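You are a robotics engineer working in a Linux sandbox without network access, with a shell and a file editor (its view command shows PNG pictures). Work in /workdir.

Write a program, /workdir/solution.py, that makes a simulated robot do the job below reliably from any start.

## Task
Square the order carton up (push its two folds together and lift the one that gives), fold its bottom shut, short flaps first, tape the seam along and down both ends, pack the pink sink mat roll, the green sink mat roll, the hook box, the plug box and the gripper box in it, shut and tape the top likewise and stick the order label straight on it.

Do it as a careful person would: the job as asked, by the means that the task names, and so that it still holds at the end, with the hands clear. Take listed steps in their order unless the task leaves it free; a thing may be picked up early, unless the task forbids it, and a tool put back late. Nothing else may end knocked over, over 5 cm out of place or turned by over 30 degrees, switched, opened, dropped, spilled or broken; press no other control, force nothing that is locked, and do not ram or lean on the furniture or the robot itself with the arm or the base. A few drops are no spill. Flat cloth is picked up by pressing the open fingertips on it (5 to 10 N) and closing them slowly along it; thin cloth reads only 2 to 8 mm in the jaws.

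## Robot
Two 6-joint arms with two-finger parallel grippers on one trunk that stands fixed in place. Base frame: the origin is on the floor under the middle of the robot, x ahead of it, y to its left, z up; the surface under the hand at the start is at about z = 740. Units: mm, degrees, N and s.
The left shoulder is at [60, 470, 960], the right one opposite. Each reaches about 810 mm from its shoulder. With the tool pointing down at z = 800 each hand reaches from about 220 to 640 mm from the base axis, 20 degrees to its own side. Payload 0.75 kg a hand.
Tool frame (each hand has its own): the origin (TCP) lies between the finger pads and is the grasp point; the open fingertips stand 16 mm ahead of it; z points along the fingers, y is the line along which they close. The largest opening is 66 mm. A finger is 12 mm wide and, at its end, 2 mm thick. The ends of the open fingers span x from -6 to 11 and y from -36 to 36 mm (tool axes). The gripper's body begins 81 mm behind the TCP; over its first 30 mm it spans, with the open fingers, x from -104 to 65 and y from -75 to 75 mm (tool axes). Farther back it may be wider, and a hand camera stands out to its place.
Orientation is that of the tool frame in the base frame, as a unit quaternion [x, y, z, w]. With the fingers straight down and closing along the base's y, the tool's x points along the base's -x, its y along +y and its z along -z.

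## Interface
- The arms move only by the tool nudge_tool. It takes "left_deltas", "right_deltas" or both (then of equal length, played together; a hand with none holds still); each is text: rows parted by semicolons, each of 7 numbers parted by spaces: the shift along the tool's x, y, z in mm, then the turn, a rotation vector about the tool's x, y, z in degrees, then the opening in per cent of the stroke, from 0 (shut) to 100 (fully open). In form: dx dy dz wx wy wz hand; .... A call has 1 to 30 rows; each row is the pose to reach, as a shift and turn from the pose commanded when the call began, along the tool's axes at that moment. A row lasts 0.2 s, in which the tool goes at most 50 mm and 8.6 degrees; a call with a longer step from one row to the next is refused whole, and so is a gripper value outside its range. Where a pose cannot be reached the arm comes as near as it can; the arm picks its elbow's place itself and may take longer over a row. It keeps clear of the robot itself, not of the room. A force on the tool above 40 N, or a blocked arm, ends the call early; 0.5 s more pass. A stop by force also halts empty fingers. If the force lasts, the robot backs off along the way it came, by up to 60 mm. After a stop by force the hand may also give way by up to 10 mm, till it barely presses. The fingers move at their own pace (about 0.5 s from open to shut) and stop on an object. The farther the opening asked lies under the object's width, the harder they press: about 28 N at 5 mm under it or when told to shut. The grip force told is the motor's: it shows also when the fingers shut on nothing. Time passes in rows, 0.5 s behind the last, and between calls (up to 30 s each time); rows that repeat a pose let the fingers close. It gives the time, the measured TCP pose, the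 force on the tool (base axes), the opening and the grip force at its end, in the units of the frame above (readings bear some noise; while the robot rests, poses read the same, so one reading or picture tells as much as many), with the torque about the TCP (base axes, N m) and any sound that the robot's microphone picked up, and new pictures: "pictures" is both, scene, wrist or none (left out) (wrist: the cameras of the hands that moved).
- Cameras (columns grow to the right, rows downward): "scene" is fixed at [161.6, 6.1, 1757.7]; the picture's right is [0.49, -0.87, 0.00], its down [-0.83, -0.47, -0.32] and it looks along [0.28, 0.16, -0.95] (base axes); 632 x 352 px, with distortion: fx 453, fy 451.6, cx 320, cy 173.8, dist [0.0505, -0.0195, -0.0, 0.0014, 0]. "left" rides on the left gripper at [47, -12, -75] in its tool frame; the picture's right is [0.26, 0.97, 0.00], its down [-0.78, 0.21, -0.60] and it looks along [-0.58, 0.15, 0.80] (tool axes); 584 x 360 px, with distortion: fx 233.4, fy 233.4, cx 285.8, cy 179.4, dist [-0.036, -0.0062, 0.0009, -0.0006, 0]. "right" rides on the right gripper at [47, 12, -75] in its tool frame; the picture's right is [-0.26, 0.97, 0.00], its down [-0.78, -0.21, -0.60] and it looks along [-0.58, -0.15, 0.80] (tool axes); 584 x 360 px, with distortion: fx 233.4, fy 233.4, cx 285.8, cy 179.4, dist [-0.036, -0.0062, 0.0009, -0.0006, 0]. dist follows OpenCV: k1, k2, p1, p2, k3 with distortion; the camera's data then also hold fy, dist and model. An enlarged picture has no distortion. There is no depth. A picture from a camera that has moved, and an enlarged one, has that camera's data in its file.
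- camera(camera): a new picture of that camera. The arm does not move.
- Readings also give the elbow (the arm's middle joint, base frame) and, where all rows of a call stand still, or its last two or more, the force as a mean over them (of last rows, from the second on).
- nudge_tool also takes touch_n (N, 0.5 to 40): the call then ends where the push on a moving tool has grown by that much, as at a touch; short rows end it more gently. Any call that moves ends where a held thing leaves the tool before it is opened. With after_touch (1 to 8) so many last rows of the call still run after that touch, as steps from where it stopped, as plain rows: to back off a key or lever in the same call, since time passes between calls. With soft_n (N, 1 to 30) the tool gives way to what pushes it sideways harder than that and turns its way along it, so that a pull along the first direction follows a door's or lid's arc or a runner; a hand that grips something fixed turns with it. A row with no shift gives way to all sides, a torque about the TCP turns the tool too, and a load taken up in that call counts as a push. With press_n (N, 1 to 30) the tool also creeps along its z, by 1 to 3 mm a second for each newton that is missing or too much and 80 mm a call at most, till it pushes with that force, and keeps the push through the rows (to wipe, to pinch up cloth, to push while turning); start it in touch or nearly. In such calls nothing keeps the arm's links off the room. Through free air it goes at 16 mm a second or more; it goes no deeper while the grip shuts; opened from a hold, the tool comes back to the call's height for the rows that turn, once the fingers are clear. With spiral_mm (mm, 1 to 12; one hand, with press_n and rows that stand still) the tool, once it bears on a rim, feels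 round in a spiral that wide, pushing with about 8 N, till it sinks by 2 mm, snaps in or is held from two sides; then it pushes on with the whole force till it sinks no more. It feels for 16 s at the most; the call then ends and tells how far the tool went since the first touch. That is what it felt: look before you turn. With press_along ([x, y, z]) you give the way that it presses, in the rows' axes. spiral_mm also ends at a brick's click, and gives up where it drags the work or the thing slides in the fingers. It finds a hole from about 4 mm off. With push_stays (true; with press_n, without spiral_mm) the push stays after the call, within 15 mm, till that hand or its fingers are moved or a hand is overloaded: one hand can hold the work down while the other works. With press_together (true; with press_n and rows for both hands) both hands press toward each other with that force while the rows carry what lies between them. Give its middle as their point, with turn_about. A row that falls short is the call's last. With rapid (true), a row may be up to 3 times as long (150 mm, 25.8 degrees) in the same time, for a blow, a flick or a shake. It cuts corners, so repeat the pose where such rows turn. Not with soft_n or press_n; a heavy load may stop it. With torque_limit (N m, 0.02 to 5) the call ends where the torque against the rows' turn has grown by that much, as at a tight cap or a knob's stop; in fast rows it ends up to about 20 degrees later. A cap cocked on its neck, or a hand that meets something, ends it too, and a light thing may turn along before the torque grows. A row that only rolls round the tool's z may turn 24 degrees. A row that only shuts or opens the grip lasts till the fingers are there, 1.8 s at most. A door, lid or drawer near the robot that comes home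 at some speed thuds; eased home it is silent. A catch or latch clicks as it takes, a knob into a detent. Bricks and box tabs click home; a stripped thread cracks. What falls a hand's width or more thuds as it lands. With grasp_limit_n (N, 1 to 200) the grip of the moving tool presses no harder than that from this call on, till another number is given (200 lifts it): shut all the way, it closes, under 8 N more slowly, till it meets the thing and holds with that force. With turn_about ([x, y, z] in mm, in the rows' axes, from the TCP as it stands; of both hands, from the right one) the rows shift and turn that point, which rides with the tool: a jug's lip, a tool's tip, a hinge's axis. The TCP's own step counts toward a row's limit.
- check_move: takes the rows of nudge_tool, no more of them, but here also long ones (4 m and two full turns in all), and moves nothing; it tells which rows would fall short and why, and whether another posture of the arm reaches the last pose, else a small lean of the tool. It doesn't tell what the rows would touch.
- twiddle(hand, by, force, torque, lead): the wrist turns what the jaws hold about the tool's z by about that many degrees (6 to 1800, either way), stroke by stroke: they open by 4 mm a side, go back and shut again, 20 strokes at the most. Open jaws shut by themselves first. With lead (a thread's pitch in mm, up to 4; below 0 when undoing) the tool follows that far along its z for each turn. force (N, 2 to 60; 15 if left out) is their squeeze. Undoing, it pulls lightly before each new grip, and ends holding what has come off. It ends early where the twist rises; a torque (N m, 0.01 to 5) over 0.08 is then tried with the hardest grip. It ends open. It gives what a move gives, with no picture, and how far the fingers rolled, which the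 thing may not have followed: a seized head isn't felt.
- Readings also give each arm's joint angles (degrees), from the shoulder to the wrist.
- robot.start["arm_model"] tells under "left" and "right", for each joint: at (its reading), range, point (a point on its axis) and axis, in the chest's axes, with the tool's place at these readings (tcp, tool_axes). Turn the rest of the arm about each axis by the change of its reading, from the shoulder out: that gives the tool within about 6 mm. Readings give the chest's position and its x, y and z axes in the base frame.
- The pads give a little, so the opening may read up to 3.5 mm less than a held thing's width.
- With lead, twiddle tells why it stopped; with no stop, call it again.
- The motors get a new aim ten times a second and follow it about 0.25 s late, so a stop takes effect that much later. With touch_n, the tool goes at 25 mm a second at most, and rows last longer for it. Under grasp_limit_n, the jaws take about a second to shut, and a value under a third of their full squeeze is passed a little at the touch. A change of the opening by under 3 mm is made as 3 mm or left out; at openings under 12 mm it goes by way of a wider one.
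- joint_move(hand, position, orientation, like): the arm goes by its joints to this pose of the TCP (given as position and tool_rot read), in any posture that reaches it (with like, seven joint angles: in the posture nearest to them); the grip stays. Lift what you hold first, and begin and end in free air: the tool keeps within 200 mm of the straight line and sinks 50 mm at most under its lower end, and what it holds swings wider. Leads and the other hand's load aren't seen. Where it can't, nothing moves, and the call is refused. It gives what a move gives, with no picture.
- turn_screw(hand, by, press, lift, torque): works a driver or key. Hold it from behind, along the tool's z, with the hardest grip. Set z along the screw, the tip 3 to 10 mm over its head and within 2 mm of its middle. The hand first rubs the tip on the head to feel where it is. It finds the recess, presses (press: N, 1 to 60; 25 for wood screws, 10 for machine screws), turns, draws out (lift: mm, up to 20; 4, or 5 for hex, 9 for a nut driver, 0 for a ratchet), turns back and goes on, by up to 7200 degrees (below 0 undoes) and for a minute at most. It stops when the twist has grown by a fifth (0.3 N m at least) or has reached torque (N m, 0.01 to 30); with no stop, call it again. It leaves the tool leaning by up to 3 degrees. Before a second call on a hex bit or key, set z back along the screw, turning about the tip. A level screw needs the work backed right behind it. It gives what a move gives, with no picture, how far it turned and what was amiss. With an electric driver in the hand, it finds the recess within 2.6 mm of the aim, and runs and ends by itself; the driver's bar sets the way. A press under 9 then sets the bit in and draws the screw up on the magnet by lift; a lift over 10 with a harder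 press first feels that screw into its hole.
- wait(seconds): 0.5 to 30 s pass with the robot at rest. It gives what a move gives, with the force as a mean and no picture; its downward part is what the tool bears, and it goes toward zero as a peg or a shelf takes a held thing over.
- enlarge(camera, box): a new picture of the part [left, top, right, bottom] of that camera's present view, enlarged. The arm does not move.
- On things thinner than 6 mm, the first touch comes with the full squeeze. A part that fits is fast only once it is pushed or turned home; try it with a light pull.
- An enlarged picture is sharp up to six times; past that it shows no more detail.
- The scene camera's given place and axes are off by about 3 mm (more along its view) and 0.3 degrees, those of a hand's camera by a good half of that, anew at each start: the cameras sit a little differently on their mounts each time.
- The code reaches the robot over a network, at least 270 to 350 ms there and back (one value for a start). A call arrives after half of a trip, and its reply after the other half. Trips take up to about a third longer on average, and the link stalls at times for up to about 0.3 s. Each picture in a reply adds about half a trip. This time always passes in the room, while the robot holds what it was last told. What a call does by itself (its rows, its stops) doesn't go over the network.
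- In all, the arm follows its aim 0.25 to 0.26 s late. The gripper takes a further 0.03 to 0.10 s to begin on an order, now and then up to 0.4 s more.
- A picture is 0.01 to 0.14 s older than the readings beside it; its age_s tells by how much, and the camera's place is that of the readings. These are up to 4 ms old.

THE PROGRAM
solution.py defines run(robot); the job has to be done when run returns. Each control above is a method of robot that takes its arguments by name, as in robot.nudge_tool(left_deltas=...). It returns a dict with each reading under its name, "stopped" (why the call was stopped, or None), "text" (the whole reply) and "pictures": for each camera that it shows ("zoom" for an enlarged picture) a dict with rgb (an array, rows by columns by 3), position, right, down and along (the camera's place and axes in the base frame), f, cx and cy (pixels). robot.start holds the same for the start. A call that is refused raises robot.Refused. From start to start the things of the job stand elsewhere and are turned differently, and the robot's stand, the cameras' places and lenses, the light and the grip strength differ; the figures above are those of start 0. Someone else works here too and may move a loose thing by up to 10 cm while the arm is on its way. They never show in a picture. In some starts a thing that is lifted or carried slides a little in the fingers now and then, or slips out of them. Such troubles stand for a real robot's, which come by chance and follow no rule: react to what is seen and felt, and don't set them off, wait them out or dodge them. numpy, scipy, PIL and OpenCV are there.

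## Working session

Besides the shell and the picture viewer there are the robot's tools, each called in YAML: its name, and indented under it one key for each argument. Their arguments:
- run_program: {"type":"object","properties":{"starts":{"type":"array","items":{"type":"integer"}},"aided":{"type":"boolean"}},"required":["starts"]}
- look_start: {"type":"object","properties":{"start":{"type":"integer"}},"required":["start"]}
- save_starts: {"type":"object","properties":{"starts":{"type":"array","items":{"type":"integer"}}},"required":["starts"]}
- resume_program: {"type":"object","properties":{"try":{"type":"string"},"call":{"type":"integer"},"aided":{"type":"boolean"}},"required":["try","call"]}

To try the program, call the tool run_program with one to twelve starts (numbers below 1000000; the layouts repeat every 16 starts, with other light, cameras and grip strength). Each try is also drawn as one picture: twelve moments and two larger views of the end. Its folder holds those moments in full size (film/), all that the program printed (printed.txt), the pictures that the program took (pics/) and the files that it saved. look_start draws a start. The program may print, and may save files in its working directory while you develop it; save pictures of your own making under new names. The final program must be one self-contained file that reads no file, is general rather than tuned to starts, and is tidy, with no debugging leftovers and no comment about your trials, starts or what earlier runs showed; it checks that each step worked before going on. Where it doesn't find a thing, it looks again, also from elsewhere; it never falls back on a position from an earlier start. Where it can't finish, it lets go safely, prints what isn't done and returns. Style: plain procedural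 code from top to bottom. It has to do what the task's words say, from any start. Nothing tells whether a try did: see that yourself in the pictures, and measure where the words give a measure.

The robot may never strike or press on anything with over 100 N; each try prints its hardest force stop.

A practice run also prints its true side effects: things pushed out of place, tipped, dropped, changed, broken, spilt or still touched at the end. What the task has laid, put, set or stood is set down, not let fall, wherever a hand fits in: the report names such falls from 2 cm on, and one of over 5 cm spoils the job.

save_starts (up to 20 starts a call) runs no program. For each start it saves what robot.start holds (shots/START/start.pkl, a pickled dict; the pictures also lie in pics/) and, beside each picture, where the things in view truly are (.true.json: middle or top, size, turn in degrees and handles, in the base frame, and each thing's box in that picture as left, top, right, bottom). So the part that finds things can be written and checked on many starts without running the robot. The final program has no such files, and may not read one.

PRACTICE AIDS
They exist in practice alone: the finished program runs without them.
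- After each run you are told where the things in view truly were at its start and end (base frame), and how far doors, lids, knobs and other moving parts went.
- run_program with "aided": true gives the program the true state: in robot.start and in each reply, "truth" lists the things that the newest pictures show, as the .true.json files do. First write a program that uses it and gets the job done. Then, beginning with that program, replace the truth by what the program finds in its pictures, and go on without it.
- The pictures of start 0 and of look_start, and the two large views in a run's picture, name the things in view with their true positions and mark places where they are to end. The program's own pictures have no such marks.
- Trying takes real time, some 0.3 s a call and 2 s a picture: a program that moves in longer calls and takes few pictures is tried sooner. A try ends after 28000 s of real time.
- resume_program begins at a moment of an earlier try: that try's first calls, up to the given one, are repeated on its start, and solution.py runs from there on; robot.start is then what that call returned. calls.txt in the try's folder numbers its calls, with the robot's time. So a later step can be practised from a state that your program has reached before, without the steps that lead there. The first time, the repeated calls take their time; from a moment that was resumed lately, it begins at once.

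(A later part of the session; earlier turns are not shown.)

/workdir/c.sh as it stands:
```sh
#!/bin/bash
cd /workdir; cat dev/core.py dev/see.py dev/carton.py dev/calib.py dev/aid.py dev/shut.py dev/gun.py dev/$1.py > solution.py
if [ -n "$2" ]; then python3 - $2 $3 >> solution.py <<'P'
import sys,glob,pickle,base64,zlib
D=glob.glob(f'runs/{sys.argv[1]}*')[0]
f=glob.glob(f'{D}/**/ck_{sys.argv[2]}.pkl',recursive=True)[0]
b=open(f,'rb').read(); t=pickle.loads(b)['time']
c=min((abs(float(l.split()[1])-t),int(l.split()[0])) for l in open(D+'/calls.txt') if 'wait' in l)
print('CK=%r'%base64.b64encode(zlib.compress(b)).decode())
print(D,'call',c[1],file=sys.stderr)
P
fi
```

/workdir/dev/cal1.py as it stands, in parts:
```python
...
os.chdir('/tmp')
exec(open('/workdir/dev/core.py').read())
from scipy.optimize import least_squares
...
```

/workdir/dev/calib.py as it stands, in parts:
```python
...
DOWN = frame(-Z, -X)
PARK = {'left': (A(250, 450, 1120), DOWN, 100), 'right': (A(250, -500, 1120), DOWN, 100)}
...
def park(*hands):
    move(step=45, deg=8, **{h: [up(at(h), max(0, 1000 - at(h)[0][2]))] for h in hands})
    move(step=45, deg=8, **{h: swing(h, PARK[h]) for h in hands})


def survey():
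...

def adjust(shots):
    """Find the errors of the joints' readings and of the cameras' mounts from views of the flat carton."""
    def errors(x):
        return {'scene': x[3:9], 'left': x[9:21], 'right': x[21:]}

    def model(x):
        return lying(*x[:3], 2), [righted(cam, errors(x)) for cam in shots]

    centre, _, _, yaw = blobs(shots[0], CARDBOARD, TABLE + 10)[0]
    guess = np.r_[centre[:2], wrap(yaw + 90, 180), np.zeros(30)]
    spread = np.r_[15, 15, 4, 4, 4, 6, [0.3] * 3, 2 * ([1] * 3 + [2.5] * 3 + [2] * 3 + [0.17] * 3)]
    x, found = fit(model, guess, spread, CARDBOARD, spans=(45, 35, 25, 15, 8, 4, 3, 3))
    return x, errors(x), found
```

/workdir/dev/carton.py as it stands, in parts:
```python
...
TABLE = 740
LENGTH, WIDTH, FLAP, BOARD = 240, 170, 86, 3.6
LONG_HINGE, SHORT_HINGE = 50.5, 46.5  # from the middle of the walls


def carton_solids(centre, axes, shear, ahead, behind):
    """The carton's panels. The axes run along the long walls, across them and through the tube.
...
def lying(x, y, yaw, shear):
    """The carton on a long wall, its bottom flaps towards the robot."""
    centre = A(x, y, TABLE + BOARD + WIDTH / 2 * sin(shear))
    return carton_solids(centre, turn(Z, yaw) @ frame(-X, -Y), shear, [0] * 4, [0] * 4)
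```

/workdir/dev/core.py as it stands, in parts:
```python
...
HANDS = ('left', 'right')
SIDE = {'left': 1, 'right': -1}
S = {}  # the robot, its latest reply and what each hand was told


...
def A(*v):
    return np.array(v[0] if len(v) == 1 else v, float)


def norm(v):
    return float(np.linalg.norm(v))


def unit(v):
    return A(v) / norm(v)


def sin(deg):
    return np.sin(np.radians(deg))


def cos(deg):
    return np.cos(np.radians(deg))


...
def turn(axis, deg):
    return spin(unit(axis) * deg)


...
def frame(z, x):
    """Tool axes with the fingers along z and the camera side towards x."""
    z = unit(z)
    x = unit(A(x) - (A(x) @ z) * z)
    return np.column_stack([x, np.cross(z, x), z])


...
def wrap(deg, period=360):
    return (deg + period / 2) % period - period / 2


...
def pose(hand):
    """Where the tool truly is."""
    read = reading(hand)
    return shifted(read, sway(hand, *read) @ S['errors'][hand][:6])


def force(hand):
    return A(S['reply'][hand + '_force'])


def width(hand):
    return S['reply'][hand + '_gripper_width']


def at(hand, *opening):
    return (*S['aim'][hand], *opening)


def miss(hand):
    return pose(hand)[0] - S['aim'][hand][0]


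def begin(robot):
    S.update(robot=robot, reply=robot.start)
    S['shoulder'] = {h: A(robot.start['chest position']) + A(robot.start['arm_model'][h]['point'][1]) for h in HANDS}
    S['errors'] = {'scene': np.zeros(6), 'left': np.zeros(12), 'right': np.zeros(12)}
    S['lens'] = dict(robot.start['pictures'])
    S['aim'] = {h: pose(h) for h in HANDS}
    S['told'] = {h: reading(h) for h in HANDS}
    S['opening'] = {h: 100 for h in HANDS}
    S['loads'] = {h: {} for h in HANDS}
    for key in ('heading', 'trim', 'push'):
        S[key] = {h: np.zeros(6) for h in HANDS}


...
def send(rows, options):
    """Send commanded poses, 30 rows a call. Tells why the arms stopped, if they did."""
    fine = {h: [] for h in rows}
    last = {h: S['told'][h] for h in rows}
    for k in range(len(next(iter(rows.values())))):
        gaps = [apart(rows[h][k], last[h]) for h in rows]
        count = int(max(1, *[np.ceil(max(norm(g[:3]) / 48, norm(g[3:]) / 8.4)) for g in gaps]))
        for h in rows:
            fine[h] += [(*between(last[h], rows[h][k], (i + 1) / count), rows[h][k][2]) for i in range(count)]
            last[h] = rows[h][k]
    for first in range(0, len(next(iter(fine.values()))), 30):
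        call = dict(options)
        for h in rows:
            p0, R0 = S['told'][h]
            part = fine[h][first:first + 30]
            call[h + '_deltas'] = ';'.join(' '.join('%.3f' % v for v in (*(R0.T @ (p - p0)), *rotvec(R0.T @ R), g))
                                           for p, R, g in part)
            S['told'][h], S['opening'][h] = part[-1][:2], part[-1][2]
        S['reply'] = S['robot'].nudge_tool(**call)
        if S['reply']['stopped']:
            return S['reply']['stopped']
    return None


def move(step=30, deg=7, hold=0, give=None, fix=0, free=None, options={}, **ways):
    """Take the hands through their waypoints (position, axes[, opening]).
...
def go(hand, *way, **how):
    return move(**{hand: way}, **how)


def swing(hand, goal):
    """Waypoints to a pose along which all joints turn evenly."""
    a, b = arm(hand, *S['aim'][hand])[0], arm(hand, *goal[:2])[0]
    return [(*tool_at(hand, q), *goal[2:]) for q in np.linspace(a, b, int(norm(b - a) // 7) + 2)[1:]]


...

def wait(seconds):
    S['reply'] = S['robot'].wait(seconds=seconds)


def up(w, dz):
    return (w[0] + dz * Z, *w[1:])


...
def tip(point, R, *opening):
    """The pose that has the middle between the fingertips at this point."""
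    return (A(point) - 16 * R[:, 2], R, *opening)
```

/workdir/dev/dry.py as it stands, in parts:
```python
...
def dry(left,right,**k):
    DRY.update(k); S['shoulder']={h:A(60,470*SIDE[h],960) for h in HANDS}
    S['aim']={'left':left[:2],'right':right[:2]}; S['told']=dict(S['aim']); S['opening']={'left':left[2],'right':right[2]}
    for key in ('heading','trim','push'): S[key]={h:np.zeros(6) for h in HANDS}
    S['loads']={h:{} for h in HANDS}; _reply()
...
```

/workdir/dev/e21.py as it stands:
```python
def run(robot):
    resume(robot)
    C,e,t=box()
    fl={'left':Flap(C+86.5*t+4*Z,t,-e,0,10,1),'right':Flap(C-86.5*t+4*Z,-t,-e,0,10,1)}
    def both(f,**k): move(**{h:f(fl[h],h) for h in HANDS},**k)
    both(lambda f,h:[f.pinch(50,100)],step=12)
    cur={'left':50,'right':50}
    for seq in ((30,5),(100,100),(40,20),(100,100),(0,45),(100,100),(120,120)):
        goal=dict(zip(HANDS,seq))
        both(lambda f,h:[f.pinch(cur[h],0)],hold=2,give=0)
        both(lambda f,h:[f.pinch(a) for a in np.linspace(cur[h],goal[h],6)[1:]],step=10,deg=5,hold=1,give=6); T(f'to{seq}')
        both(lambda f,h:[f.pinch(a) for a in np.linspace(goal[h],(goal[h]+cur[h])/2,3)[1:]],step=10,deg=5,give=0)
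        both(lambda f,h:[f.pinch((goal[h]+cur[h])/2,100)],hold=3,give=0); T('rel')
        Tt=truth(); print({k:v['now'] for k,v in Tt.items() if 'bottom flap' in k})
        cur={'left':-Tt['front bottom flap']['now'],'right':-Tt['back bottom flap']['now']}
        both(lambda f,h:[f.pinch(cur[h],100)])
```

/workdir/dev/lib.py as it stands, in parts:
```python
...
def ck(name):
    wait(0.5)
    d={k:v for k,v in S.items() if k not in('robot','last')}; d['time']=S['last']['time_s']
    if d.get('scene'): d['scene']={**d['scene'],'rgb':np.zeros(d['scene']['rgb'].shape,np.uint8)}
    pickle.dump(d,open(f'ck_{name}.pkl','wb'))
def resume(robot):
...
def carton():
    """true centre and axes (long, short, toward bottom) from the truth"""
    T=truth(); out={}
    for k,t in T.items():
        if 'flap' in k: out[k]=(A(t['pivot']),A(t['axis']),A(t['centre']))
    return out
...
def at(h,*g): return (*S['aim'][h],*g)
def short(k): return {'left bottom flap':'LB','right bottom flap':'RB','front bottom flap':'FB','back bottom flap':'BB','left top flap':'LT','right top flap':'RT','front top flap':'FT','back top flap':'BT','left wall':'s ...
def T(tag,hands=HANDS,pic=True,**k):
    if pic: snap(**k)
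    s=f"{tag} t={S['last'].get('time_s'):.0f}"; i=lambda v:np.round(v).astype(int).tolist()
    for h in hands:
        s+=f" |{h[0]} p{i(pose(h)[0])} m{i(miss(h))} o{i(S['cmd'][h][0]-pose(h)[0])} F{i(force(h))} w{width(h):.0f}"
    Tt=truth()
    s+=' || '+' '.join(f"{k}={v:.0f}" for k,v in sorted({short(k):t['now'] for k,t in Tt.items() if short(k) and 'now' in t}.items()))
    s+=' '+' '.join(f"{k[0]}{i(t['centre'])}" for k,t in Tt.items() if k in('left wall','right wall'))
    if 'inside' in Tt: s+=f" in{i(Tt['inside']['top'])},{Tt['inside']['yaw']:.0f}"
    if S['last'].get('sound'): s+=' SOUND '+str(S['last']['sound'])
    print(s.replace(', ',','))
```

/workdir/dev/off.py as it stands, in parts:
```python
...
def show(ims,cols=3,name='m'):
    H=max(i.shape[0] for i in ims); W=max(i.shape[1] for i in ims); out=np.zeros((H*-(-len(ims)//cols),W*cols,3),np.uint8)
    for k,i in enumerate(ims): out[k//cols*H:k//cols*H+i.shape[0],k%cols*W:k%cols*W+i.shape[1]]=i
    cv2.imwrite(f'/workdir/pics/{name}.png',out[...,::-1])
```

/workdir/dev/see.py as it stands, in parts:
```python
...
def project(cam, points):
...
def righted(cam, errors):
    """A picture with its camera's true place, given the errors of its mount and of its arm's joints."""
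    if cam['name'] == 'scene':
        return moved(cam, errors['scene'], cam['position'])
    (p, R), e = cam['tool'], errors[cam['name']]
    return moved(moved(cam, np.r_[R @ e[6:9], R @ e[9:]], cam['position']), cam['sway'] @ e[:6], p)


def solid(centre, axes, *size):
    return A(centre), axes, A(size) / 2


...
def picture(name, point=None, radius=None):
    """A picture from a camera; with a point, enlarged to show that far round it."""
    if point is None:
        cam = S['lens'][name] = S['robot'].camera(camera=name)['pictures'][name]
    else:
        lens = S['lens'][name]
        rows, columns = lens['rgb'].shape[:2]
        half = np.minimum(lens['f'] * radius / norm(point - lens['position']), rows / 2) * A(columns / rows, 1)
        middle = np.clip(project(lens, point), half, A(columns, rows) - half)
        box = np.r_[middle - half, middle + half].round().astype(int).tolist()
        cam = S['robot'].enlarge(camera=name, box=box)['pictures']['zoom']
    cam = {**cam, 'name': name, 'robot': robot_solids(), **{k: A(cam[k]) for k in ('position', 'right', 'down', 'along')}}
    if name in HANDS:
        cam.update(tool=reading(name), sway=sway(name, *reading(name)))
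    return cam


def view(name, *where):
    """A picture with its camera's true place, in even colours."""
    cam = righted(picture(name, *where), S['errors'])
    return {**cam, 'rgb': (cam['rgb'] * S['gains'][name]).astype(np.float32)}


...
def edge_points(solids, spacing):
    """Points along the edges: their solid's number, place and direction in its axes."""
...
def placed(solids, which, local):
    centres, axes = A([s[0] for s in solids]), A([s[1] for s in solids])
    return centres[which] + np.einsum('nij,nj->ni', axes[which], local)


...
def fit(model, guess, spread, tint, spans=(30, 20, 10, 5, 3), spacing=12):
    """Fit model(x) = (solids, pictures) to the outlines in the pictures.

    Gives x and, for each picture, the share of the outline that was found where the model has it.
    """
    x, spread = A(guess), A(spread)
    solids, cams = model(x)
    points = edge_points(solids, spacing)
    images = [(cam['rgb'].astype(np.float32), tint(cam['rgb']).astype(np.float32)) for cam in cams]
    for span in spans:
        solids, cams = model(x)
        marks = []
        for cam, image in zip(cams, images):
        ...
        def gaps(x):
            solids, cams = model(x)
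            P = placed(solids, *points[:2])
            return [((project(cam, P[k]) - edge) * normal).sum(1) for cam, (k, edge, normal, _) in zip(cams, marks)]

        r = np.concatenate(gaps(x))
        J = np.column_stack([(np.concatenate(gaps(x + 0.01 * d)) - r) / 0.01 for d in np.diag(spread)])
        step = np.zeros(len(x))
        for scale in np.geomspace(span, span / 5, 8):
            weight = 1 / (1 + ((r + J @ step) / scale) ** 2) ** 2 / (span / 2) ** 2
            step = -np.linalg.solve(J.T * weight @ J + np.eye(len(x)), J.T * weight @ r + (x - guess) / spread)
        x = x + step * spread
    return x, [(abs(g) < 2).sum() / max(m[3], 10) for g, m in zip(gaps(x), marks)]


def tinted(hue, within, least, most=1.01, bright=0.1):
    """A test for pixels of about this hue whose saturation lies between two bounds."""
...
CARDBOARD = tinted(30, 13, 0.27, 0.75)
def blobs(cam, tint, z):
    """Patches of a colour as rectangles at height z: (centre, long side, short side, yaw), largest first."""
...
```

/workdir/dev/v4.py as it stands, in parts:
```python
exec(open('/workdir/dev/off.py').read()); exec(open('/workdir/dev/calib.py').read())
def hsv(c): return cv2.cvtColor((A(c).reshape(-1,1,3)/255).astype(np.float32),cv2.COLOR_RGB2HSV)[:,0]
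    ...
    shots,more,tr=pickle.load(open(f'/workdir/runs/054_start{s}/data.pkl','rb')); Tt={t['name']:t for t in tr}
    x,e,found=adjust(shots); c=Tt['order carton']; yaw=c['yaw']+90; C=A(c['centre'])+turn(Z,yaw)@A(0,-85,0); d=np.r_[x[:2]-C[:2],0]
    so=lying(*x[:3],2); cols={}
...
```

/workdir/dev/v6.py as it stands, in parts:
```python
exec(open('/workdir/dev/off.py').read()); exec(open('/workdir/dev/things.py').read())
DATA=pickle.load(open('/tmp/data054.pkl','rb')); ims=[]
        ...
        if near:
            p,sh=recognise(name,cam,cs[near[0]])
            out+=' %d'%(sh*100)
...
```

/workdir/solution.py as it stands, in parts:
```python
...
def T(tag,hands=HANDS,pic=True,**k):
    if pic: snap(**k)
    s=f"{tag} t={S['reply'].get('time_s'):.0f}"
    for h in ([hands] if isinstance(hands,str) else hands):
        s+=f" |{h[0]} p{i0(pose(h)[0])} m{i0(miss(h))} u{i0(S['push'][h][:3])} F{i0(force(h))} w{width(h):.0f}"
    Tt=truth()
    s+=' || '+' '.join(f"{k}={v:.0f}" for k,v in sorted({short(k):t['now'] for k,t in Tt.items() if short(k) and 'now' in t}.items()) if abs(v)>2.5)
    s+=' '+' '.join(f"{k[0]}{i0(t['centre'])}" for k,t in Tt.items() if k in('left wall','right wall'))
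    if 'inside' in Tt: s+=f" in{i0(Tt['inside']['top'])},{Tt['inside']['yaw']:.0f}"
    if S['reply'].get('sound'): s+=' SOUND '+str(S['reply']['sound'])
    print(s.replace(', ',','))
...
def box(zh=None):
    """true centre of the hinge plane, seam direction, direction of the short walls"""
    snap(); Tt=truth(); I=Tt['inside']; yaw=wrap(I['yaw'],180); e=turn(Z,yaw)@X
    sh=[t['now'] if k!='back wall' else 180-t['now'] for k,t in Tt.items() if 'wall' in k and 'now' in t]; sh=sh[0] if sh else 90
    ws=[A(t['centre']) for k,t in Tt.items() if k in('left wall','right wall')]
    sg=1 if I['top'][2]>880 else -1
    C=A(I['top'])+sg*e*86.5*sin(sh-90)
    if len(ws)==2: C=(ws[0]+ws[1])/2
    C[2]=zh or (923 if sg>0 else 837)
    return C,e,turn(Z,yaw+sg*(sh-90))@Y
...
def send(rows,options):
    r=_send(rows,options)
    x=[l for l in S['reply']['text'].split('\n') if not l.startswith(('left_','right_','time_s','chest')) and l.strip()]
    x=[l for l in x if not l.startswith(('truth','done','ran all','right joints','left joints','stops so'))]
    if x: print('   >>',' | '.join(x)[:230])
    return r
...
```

View /workdir/pics/m.png

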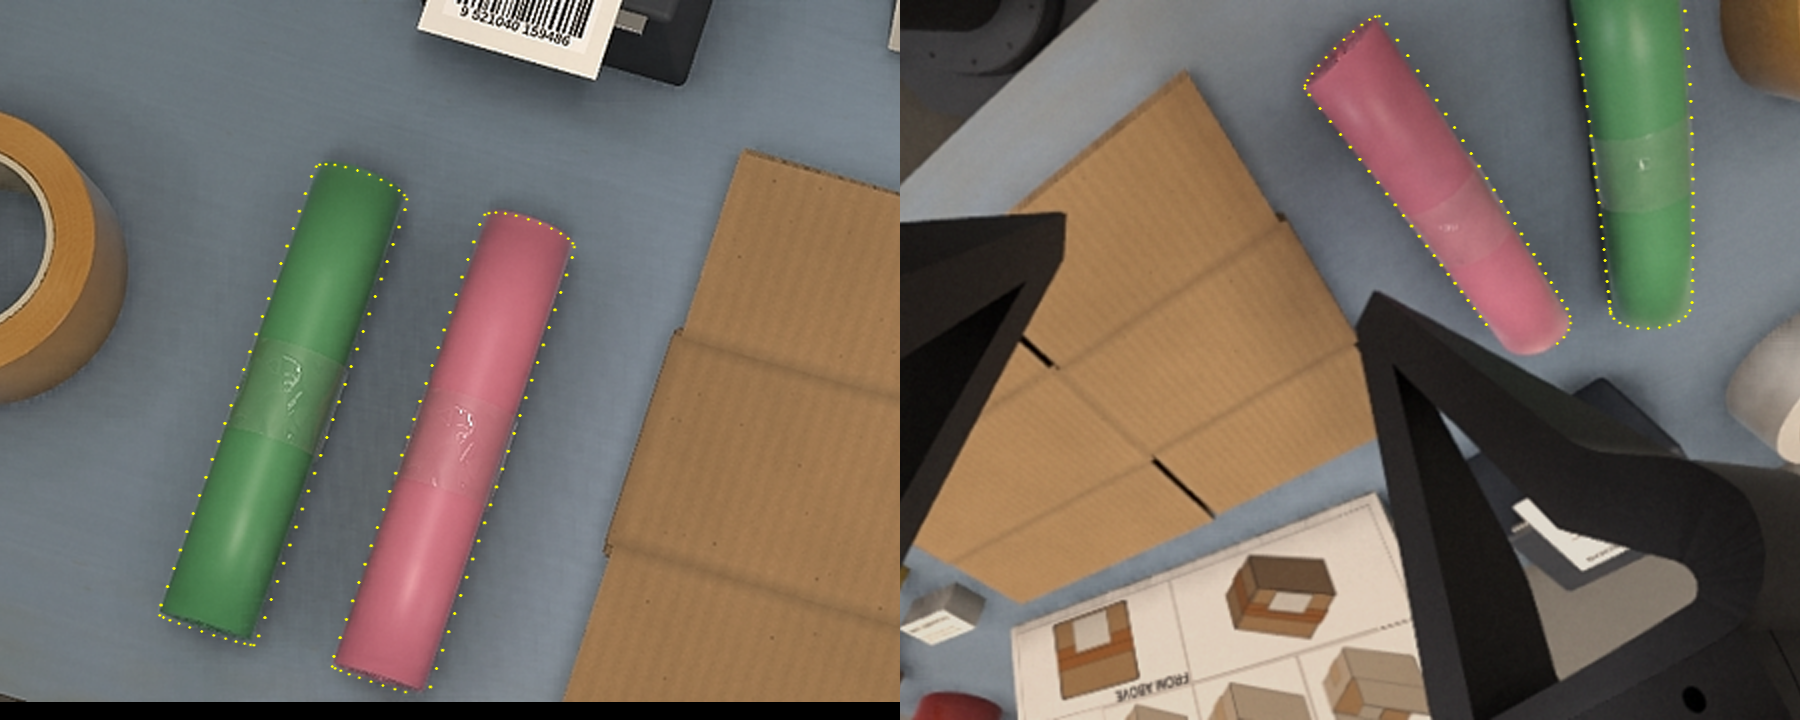

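```bash
cd /workdir && python3 - <<'E'
s=open('/workdir/dev/see.py').read()
s=s.replace('''    Gives x and, for each picture, the share of the outline that was found where the model has it.
''','''    Gives x and, for each picture, how many outline points were found in place and how many should show.
''')
s=s.replace("return x, [(abs(g) < 2).sum() / max(m[3], 10) for g, m in zip(gaps(x), marks)]","return x, A([((abs(g) < 2).sum(), m[3]) for g, m in zip(gaps(x), marks)])")
s=s.replace('''        cam = S['lens'][name] = S['robot'].camera(camera=name)['pictures'][name]
    else:
        lens = S['lens'][name]
''','''        cam = S['robot'].camera(camera=name)['pictures'][name]
    else:
        lens = S['robot'].start['pictures'][name]
''').replace("with a point, enlarged to show that far round it.","the scene camera's may be enlarged to show that far round a point.")
s=s.replace("lens = S['robot'].start['pictures'][name]","lens = S['lens']")
open('/workdir/dev/see.py','w').write(s)
s=open('/workdir/dev/core.py').read()
s=s.replace("S['lens'] = dict(robot.start['pictures'])","S['lens'] = robot.start['pictures']['scene']")
s=s.replace('''S = {}  # the robot, its latest reply and what each hand was told
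''','''S = {}  # the robot, its latest reply, what each hand was told and what is known of the carton


class Trouble(Exception):
    """A step did not work."""


def require(condition, trouble):
    if not condition:
        raise Trouble(trouble)
''')
s=s.replace('''def wait(seconds):''','''def bear(hand, push=(0, 0, 0), point=(0, 0, 0)):
    """Have the following moves stand up to this force on the tool."""
    S['loads'][hand]['touch'] = A(push), A(point)


def wait(seconds):''')
open('/workdir/dev/core.py','w').write(s)

s=open('/workdir/dev/calib.py').read()
s=s[:s.index('def adjust(')]+'''def calibrate():
    """Find the errors of the joints' readings and of the cameras' mounts from views of the flat carton."""
    def errors(x):
        return {'scene': x[3:9], 'left': x[9:21], 'right': x[21:]}

    def model(x):
        return lying(*x[:3], FLAT), [righted(cam, errors(x)) for cam in shots]

    spread = np.r_[15, 15, 4, 4, 4, 6, [0.3] * 3, 2 * ([1] * 3 + [2.5] * 3 + [2] * 3 + [0.17] * 3)]
    park(*HANDS)
    for _ in range(3):
        shots = survey()
        for centre, _, _, yaw in blobs(shots[0], CARDBOARD, TABLE + 10)[:1]:
            guess = np.r_[centre[:2], wrap(yaw + 90, 180), np.zeros(30)]
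            x, found = fit(model, guess, spread, CARDBOARD, spans=(45, 35, 25, 15, 8, 4, 3, 3))
            T('calib', f1(x), i0(100 * found[:, 0] / (found[:, 1] + 1e-9)))
            if (found[:, 0] >= 0.5 * found[:, 1]).all():
                S['errors'], S['carton'], S['gains'] = errors(x), np.r_[x[:3], FLAT], {}
                S['aim'], S['trim'] = {h: pose(h) for h in HANDS}, {h: np.zeros(6) for h in HANDS}
                for name in S['errors']:
                    board = np.vstack([cam['rgb'][CARDBOARD(cam['rgb'])] for cam in shots if cam['name'] == name])
                    S['gains'][name] = A(157, 120, 80) / np.median(board, 0)
                return
    raise Trouble('the flat carton was not found')
'''
open('/workdir/dev/calib.py','w').write(s)

s=open('/workdir/dev/carton.py').read()
s=s.replace("# from the middle of the walls\n","# from the middle of the walls\nFLAT = 2  # the angle between the walls of the flat carton\n")
s+='''

def standing(x, y, yaw, shear, *flaps):
    """The carton with an open end up: on its other end's flaps or, once that is shut, on that."""
    lower = 90 if S['upright'] else 0
    return carton_solids(A(x, y, hinge_height() - SHORT_HINGE), turn(Z, yaw), shear, flaps, [lower] * 4)


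def hinge_height():
    return TABLE + (BOARD / 2 if S['upright'] else FLAP) + LONG_HINGE + SHORT_HINGE


def measure(model, guess, spread, hands=()):
    """Fit a model of the carton to new pictures; the hands' cameras help where the scene camera is not enough."""
    cams = [view('scene', A(*guess[:2], 830), 250)] + [view(h) for h in hands]
    for attempt in range(2):
        x, found = fit(lambda x: (model(*x), cams), guess, spread, CARDBOARD, spans=(40, 30, 20, 10, 5, 3))
        LOOK(model, guess, spread, cams, x, found)
        if found[:, 0].sum() > max(25, 0.5 * found[:, 1].sum()):
            S['carton'] = x
            return x
        cams = [view('scene', A(*x[:2], 830), 300)] + [view(h) for h in HANDS]
    raise Trouble('the carton is not as expected')


def look(flaps, hands=()):
    """The middle between the standing carton's short hinges, and the directions of its long and short walls."""
    x, y, yaw, shear = measure(standing, np.r_[S['carton'][:4], flaps], (15, 15, 5, 0.3 if S['upright'] else 6) + (10,) * 4, hands)[:4]
    return A(x, y, hinge_height()), turn(Z, yaw) @ X, turn(Z, yaw + shear) @ X
'''
open('/workdir/dev/carton.py','w').write(s)
E
cat > dev/things.py <<'E'


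# ---------------------------------------------------------------- the goods, the tape gun and the label

WHITE = tinted(0, 180, 0, 0.3, bright=0.7)
GUN_HUB, GUN_HANDLE = A(-105.5, 60, 27), A(-233, 33, 0)  # from the roller, as the gun lies

# For each thing: a colour, and the size and middle height of what shows in it (of the gun, its hub).
THINGS = {
    'pink sink mat roll': (tinted(-11, 12, 0.2, 0.6), A(200, 37.5, 37.5), 20),
    'green sink mat roll': (tinted(122, 25, 0.18), A(200, 37.5, 37.5), 20),
    'hook box': (tinted(172, 20, 0.1), A(80, 45, 35), 17.5),
    'plug box': (tinted(45, 8, 0.4), A(50, 50, 35), 17.5),
    'gripper box': (WHITE, A(70, 40, 1), 29.5),
    'tape gun': (tinted(3, 11, 0.4), A(71, 71, 1), 56),
    'label': (WHITE, A(114, 76, 1), 74.5),
}


def drum(centre, axes, diameter, length):
    """A cylinder along the third axis, as a prism of six blocks."""
    return [solid(centre, axes @ turn(Z, a), diameter * 0.99, diameter * 0.265, length) for a in range(0, 180, 30)]


def shape(name, x, y, yaw):
    _, size, height = THINGS[name]
    centre, axes = A(x, y, TABLE + height), turn(Z, yaw)
    if name == 'tape gun':
        return drum(centre, axes, *size[1:]) + [solid(centre + axes @ (GUN_HANDLE - GUN_HUB), axes, 128, 22, 28)]
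    if 'roll' in name:
        return drum(centre, axes @ frame(X, Z), size[1], size[0])
    return [solid(centre, axes, *size)]


def candidates(name, cam):
    """Where this picture has patches of the thing's colour and about its size, the likeliest first."""
    tint, size, height = THINGS[name]
    out = []
    for centre, long, short, yaw in blobs(cam, tint, TABLE + height):
        extra = A(long, short) - size[:2]
        if (extra > -0.3 * size[:2]).all() and (extra < 12 + 1.2 * size[2]).all() and centre[0] > 200:
            out.append((norm(extra - 0.25 * size[2]), A(*centre[:2], yaw)))
    return [place for _, place in sorted(out, key=lambda c: c[0])[:3]]


def recognise(name, cam, guess, turns=(0,)):
    """The thing's place (x, y, yaw), if its outline fits the picture near the guess."""
    fits = [fit(lambda x: (shape(name, *x), [cam]), guess + A(0, 0, more), (15, 15, 15), THINGS[name][0],
                spans=(25, 15, 8, 4, 3), spacing=6) for more in turns]
    place, ((found, shown),) = max(fits, key=lambda f: f[1][0, 0])
    T('recognise', name, cam['name'], f1(place), found, shown)
    return place if found > max(20, 0.6 * shown) else None


def search(name, cam):
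    turns = {'tape gun': range(0, 360, 20), 'plug box': (0, 45)}.get(name, (0,))
    for guess in candidates(name, cam):
        close = view('scene', A(*guess[:2], TABLE + 30), 200 if name == 'tape gun' else 120) if cam['name'] == 'scene' else cam
        place = recognise(name, close, guess, turns)
        if place is not None:
            return place
    return None


def find(name, hand):
    """Look for a thing with the scene camera and, failing that, with a hand's camera from several places."""
    place = search(name, view('scene'))
    for x, y in ((400, 250), (520, 330), (340, 400), (440, 100)):
        if place is None:
            go(hand, up(at(hand), max(0, 1040 - at(hand)[0][2])))
            go(hand, *swing(hand, (A(x, SIDE[hand] * y, 1020), DOWN)), hold=2)
            place = search(name, view(hand))
    require(place is not None, f'the {name} was not found')
    return place
E
cat > dev/open_up.py <<'E'


# ---------------------------------------------------------------- opening the carton

SPOT = A(398, -10, 0)  # where the carton stands while its bottom is shut


class Flap:
    """Tool poses at a flap. n points from its hinge into the carton; the wrist tilts along the hinge towards t."""

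    def __init__(self, hinge, n, t, along, tilt, camera=1):
        self.hinge, self.n, self.t, self.tilt, self.camera = hinge + along * t, n, t, tilt, camera

    def way(self, angle):
        return sin(angle) * self.n + cos(angle) * Z

    def axes(self, angle, tilt=None):
        tilt, d = self.tilt if tilt is None else tilt, self.way(angle)
        return frame(-cos(tilt) * d - sin(tilt) * self.t, self.camera * (cos(tilt) * self.t - sin(tilt) * d))

    def pinch(self, angle, opening=0, r=62, lean=None):
        return self.hinge + r * self.way(angle), self.axes(angle if lean is None else lean), opening

    def push(self, angle, lean, opening, r, tilt=None, off=2):
        """The outer fingertip on the flap's outside."""
        point = self.hinge + r * self.way(angle) + off * self.way(angle - 90)
        return tip(point + 0.33 * opening * self.way(lean + 90), self.axes(lean, tilt), opening)


def lay_out():
    """Slide the flat carton to where both folds are free for the fingers."""
    cam, sides = view('scene'), {1: [300], -1: [-240]}
    for name in list(THINGS)[:5]:
        for place in candidates(name, cam)[:1]:
            solids = shape(name, *place)
            for x, y, _ in placed(solids, *edge_points(solids, 10)[:2]):
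                if abs(x - 435) < 140:
                    sides[np.sign(place[1])].append(y)
    goal = A(435, (min(sides[1]) + max(sides[-1])) / 2, 0)
    T('lay out', f1(goal), i0([min(sides[1]), max(sides[-1])]))

    def fingers(place, z):
        return {h: [tip(A(*place[:2], z) + turn(Z, place[2]) @ (SIDE[h] * 125 * Y), turn(X, -10 * SIDE[h]) @ DOWN, 0)] for h in HANDS}

    for _ in range(3):
        place = measure(lying, S['carton'], (30, 30, 8, 0.1))[:3]
        if (abs(place - goal) < (15, 8, 3)).all():
            return
        move(step=45, **{h: swing(h, w[0]) for h, w in fingers(place, TABLE + 120).items()})
        move(**fingers(place, TABLE + 30))
        for h in HANDS:
            bear(h, 5 * Z)
        move(step=8, give=0, **fingers(place, TABLE + 10))
        for way in (goal, goal):
            move(step=8, give=12, free=Z, **fingers(way, TABLE + 10))
            T('slide')
        for h in HANDS:
            bear(h)
        move(**{h: [(pose(h)[0] + 40 * Z, at(h)[1])] for h in HANDS}, give=0)
        S['carton'][:3] = goal
        park(*HANDS)


def square_up():
    """Push the folds together, lift the right one, and bend the tube past square so that it stays open."""
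    x, y, yaw, shear = S['carton']
    M = turn(Z, yaw)
    first = (LENGTH + WIDTH * cos(shear)) / 2

    def left(fold, angle, inward=0):
        lean, rise = np.interp(angle, (45, 95), (10, 40)), np.interp(angle, (50, 95), (3, 26))
        point = A(0, fold + 14 - inward + rise * max(0, -cos(angle)), TABLE + rise)
        return tip(A(x, y, 0) + M @ point, M @ turn(X, -lean) @ frame(-Z, -Y), 100)

    def right(fold, angle, inward=0):
        lean = np.interp(angle, (50, 100), (20, -5))
        point = A(0, fold - LENGTH - WIDTH * cos(angle) - 14 + inward, TABLE + BOARD + WIDTH * sin(angle) - 8)
        point[2] = max(point[2], TABLE + 3)
        return tip(A(x, y, 0) + M @ point, M @ turn(X, lean) @ frame(-Z, Y), 100)

    def fold_at(angle):
        return max(112 - y, first - WIDTH * (cos(shear) - cos(angle)))

    start = {'left': left(first, shear, -7), 'right': right(first, shear, -7)}
    move(step=45, **{h: swing(h, up(start[h], 130)) for h in HANDS})
    move(**{h: [up(start[h], 40)] for h in HANDS}, fix=1)
    move(step=10, **{h: [start[h]] for h in HANDS})
    T('at folds', pic=True)
    for angle in (shear, 8, 14, 20, 28, 36, 45, 55, 65, 75, 85, 93, 100):
        angle = max(angle, shear)
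        way = unit(left(fold_at(angle), angle)[0] - right(fold_at(angle), angle)[0])
        squeeze = np.interp(angle, (2, 14, 30, 60), (8, 18, 14, 8))
        bear('left', squeeze * way)
        bear('right', -squeeze * way)
        move(step=8, hold=1, give=12, left=[left(fold_at(angle), angle)], right=[right(fold_at(angle), angle)])
        T('open', angle, pic=angle in (20, 45, 75, 100))
    bear('left')
    bear('right', A(0, -3, 9))
    move(step=8, give=0, left=[left(fold_at(100), 100, -15), up(left(fold_at(100), 100, -70), 45)],
         right=[right(fold_at(100), 106), right(fold_at(100), 112)])
    T('alone', pic=True)
    go('left', up(left(fold_at(100), 100, -160), 120))
    for angle in (120, 128, 135):
        go('right', right(fold_at(100), angle), step=8, give=8)
        T('bend', angle, pic=angle == 135)
    bear('right')
    go('right', *[right(fold_at(100), angle, -3) for angle in range(128, 70, -8)], step=6, give=0)
    T('eased', pic=True)
    go('right', up(right(fold_at(100), 80, -30), 70))
    park(*HANDS)
    S['carton'] = A(*(A(x, y, 0) + M @ Y * (fold_at(100) - LENGTH / 2))[:2], yaw, 90)
    measure(lying, S['carton'], (15, 30, 5, 20))
E
cat > dev/aid.py <<'E'

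import pickle,base64,zlib
_log=open('log.txt','w')
def print(*a): _log.write(' '.join(map(str,a)).replace(', ',',')+'\n'); _log.flush()
def f1(v): return np.round(A(v),1).tolist()
def i0(v): return np.round(v).astype(int).tolist()
class Proxy:
    def __init__(s,r): s.r=r; s.truth=r.start.get('truth',[]); s.fresh=False
    def __getattr__(s,k):
        f=getattr(s.r,k)
        if k in('start','Refused'): return f
        def call(**a):
            o=f(**a); s.fresh=bool(o.get('truth'))
            if s.fresh: s.truth=o['truth']
            if k=='nudge_tool':
                x=[l for l in o['text'].split('\n') if l.strip() and not l.startswith(('left_','right_','time_s','chest','truth','done','ran all','right joints','left joints','stops so'))]
                if x: print('   >>',' | '.join(x)[:200])
            return o
        return call
def ck(name):
    wait(0.5)
    d={k:v for k,v in S.items() if k not in('robot','reply')}; d['time']=S['reply']['time_s']
    d['lens']={**d['lens'],'rgb':np.zeros(d['lens']['rgb'].shape,np.uint8)}
    pickle.dump(d,open(f'ck_{name}.pkl','wb'))
def resume(robot):
    S.update(pickle.loads(zlib.decompress(base64.b64decode(CK)))); S['robot']=Proxy(robot); S['reply']=robot.start
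def snap(P=(420,0,830),w=230): return picture('scene',A(P),w)
def hcam(h): return picture(h)
def hzoom(h,P,w):
    p0,R=pose(h); s=SIDE[h]
    c=project(dict(position=p0+R@A(47,-12*s,-75),right=R@unit([0.26*s,0.97,0]),down=R@unit([-.78,.21*s,-.6]),along=R@unit([-.58,.15*s,.8]),f=233.4,cx=285.8,cy=179.4),P)
    try: return S['robot'].enlarge(camera=h,box=[int(max(0,c[0]-w)),int(max(0,c[1]-w*.6)),int(min(584,c[0]+w)),int(min(360,c[1]+w*.6))])['pictures']['zoom']
    except S['robot'].Refused as e: print(e)
def truth(): return {t['name'].replace('order carton ',''):t for t in S['robot'].truth}
def short(k): return {'left bottom flap':'LB','right bottom flap':'RB','front bottom flap':'FB','back bottom flap':'BB','left top flap':'LT','right top flap':'RT','front top flap':'FT','back top flap':'BT','left wall':'sh','right wall':'sh'}.get(k)
def told():
    Tt=truth()
    s=' '.join(f"{k}={v:.0f}" for k,v in sorted({short(k):t['now'] for k,t in Tt.items() if short(k) and 'now' in t}.items()) if abs(v)>2.5)
    if 'back wall' in Tt and 'sh=' not in s: s+=f" sh={180-Tt['back wall']['now']:.0f}"
    if 'inside' in Tt: s+=f" in{i0(Tt['inside']['top'])},{Tt['inside']['yaw']:.0f}"
    return s
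def T(tag,*more,pic=False,hands=HANDS):
    if tag in('calib','recognise','lay out','note'): return print(tag,*more)
    if pic: snap()
    s=' '.join(map(str,(tag,*more)))+f" t={S['reply'].get('time_s'):.0f}"
    for h in ([hands] if isinstance(hands,str) else hands):
        s+=f" |{h[0]} p{i0(pose(h)[0])} m{i0(miss(h))} u{i0(S['push'][h][:3])} F{i0(force(h))} w{width(h):.0f}"
    print(s,'|| '+told() if S['robot'].fresh else '')
_looks=[]
def LOOK(model,guess,spread,cams,x,found):
    print('  look',model.__name__,i0(guess),'->',f1(x[:4]),i0(x[4:]),i0(found),'||',told())
    _looks.append(dict(model=model.__name__,upright=S.get('upright'),guess=A(guess),spread=spread,x=x,truth=S['robot'].truth,cams=[{**c,'rgb':np.clip(c['rgb'],0,255).astype(np.uint8)} for c in cams]))
    pickle.dump(_looks,open('looks.pkl','wb'))
E
cat > dev/e32.py <<'E'
def run(robot):
    begin(robot); S['robot']=Proxy(robot); S['upright']=False
    calibrate(); ck('a'); lay_out(); ck('b'); square_up(); ck('c')
E
sed -i 's#cat dev/core.py.*dev/$1.py#cat $(for f in $(cat dev/parts) aid $1; do echo dev/$f.py; done)#' c.sh; echo "core see carton calib things open_up" > dev/parts; cat c.sh | head -3
cat > dry.sh <<'E'
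#!/bin/bash
# ./dry.sh files... <<< code
cd /tmp; python3 -c "
import sys
for f in open('/workdir/dev/parts').read().split()+['aid']+sys.argv[1:]+['dry']: exec(compile(open('/workdir/dev/'+f+'.py').read().replace(\"print('REACH'\",\"(0\"),f,'exec'))
exec(sys.stdin.read())" "$@"
E
cat >> dev/dry.py <<'E'
def measure(model,guess,*a,**k): S['carton']=A(guess); return A(guess)
def LOOK(*a): pass
GOODS={'rolls':(A(440,350,760),np.eye(3),A(120,65,20)),'boxes':(A(440,-235,757),np.eye(3),A(150,40,18)),'gun':(A(460,-380,770),np.eye(3),A(160,70,30)),'feeder':(A(640,330,777),np.eye(3),A(75,60,38))}
E
./dry.sh <<'E'
dry(PARK['left'],PARK['right'],ang=None,lim=25,more=GOODS)
S['carton']=A(435,40,0,2); square_up()
E
```

```text
#!/bin/bash
cd /workdir; cat $(for f in $(cat dev/parts) aid $1; do echo dev/$f.py; done) > solution.py
if [ -n "$2" ]; then python3 - $2 $3 >> solution.py <<'P'
square_up:85 l:429[11,101,108] r:445[22,101,108]
square_up:86 l:421[13,53,107] r:438[27,49,105]
square_up:87 l:411[15,42,104] r:430[30,40,99] r.f-table=1 l.f-table=2 r.d405-gun=7
square_up:95 l:413[15,38,104] r:434[30,37,97] r.f-table=1 l.f-table=2 r.d405-gun=7
square_up:95 l:414[15,39,104] r:433[29,39,99] l.f-table=2 r.f-table=6 r.d405-gun=12
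square_up:95 l:415[15,39,104] r:434[28,41,101] l.f-table=2 r.f-table=23
square_up:95 l:418[15,39,105] r:435[27,43,102] l.f-table=2
square_up:95 l:422[14,39,107] r:437[25,46,104] l.f-table=2
square_up:95 l:428[14,40,108] r:440[24,48,106] l.f-table=2
square_up:95 l:436[14,41,111] r:444[23,51,107] l.f-table=2
square_up:95 l:437[22,40,109] r:454[21,56,112] l.f-table=3
square_up:95 l:439[32,38,102] r:469[17,61,118] l.f-table=5
square_up:95 l:443[42,37,95] r:483[11,67,123] l.f-table=10 l.d405-rolls=23
square_up:95 l:441[54,37,87] r:509[5,74,128] l.f-table=14 l.d405-rolls=17
square_up:95 l:435[63,38,76] r:533[1,80,133] l.d405-rolls=11 l.f-table=18
square_up:95 l:428[65,39,68] r:554[4,86,135] l.d405-rolls=7 l.f-table=22
square_up:99 l:424[65,45,65] r:575[4,90,138] l.d405-rolls=0 l.f-table=22
square_up:102 l:392[56,59,68]
square_up:104 r:588[3,93,139]
square_up:104 r:600[3,98,140]!!
square_up:104 r:609[3,102,141]!!
square_up:107 r:606[8,101,140]!!
square_up:109 r:505[7,80,123]
park:15 l:424[46,72,82] r:510[4,82,123]
park:16 l:423[40,104,77] r:506[4,104,117]
```

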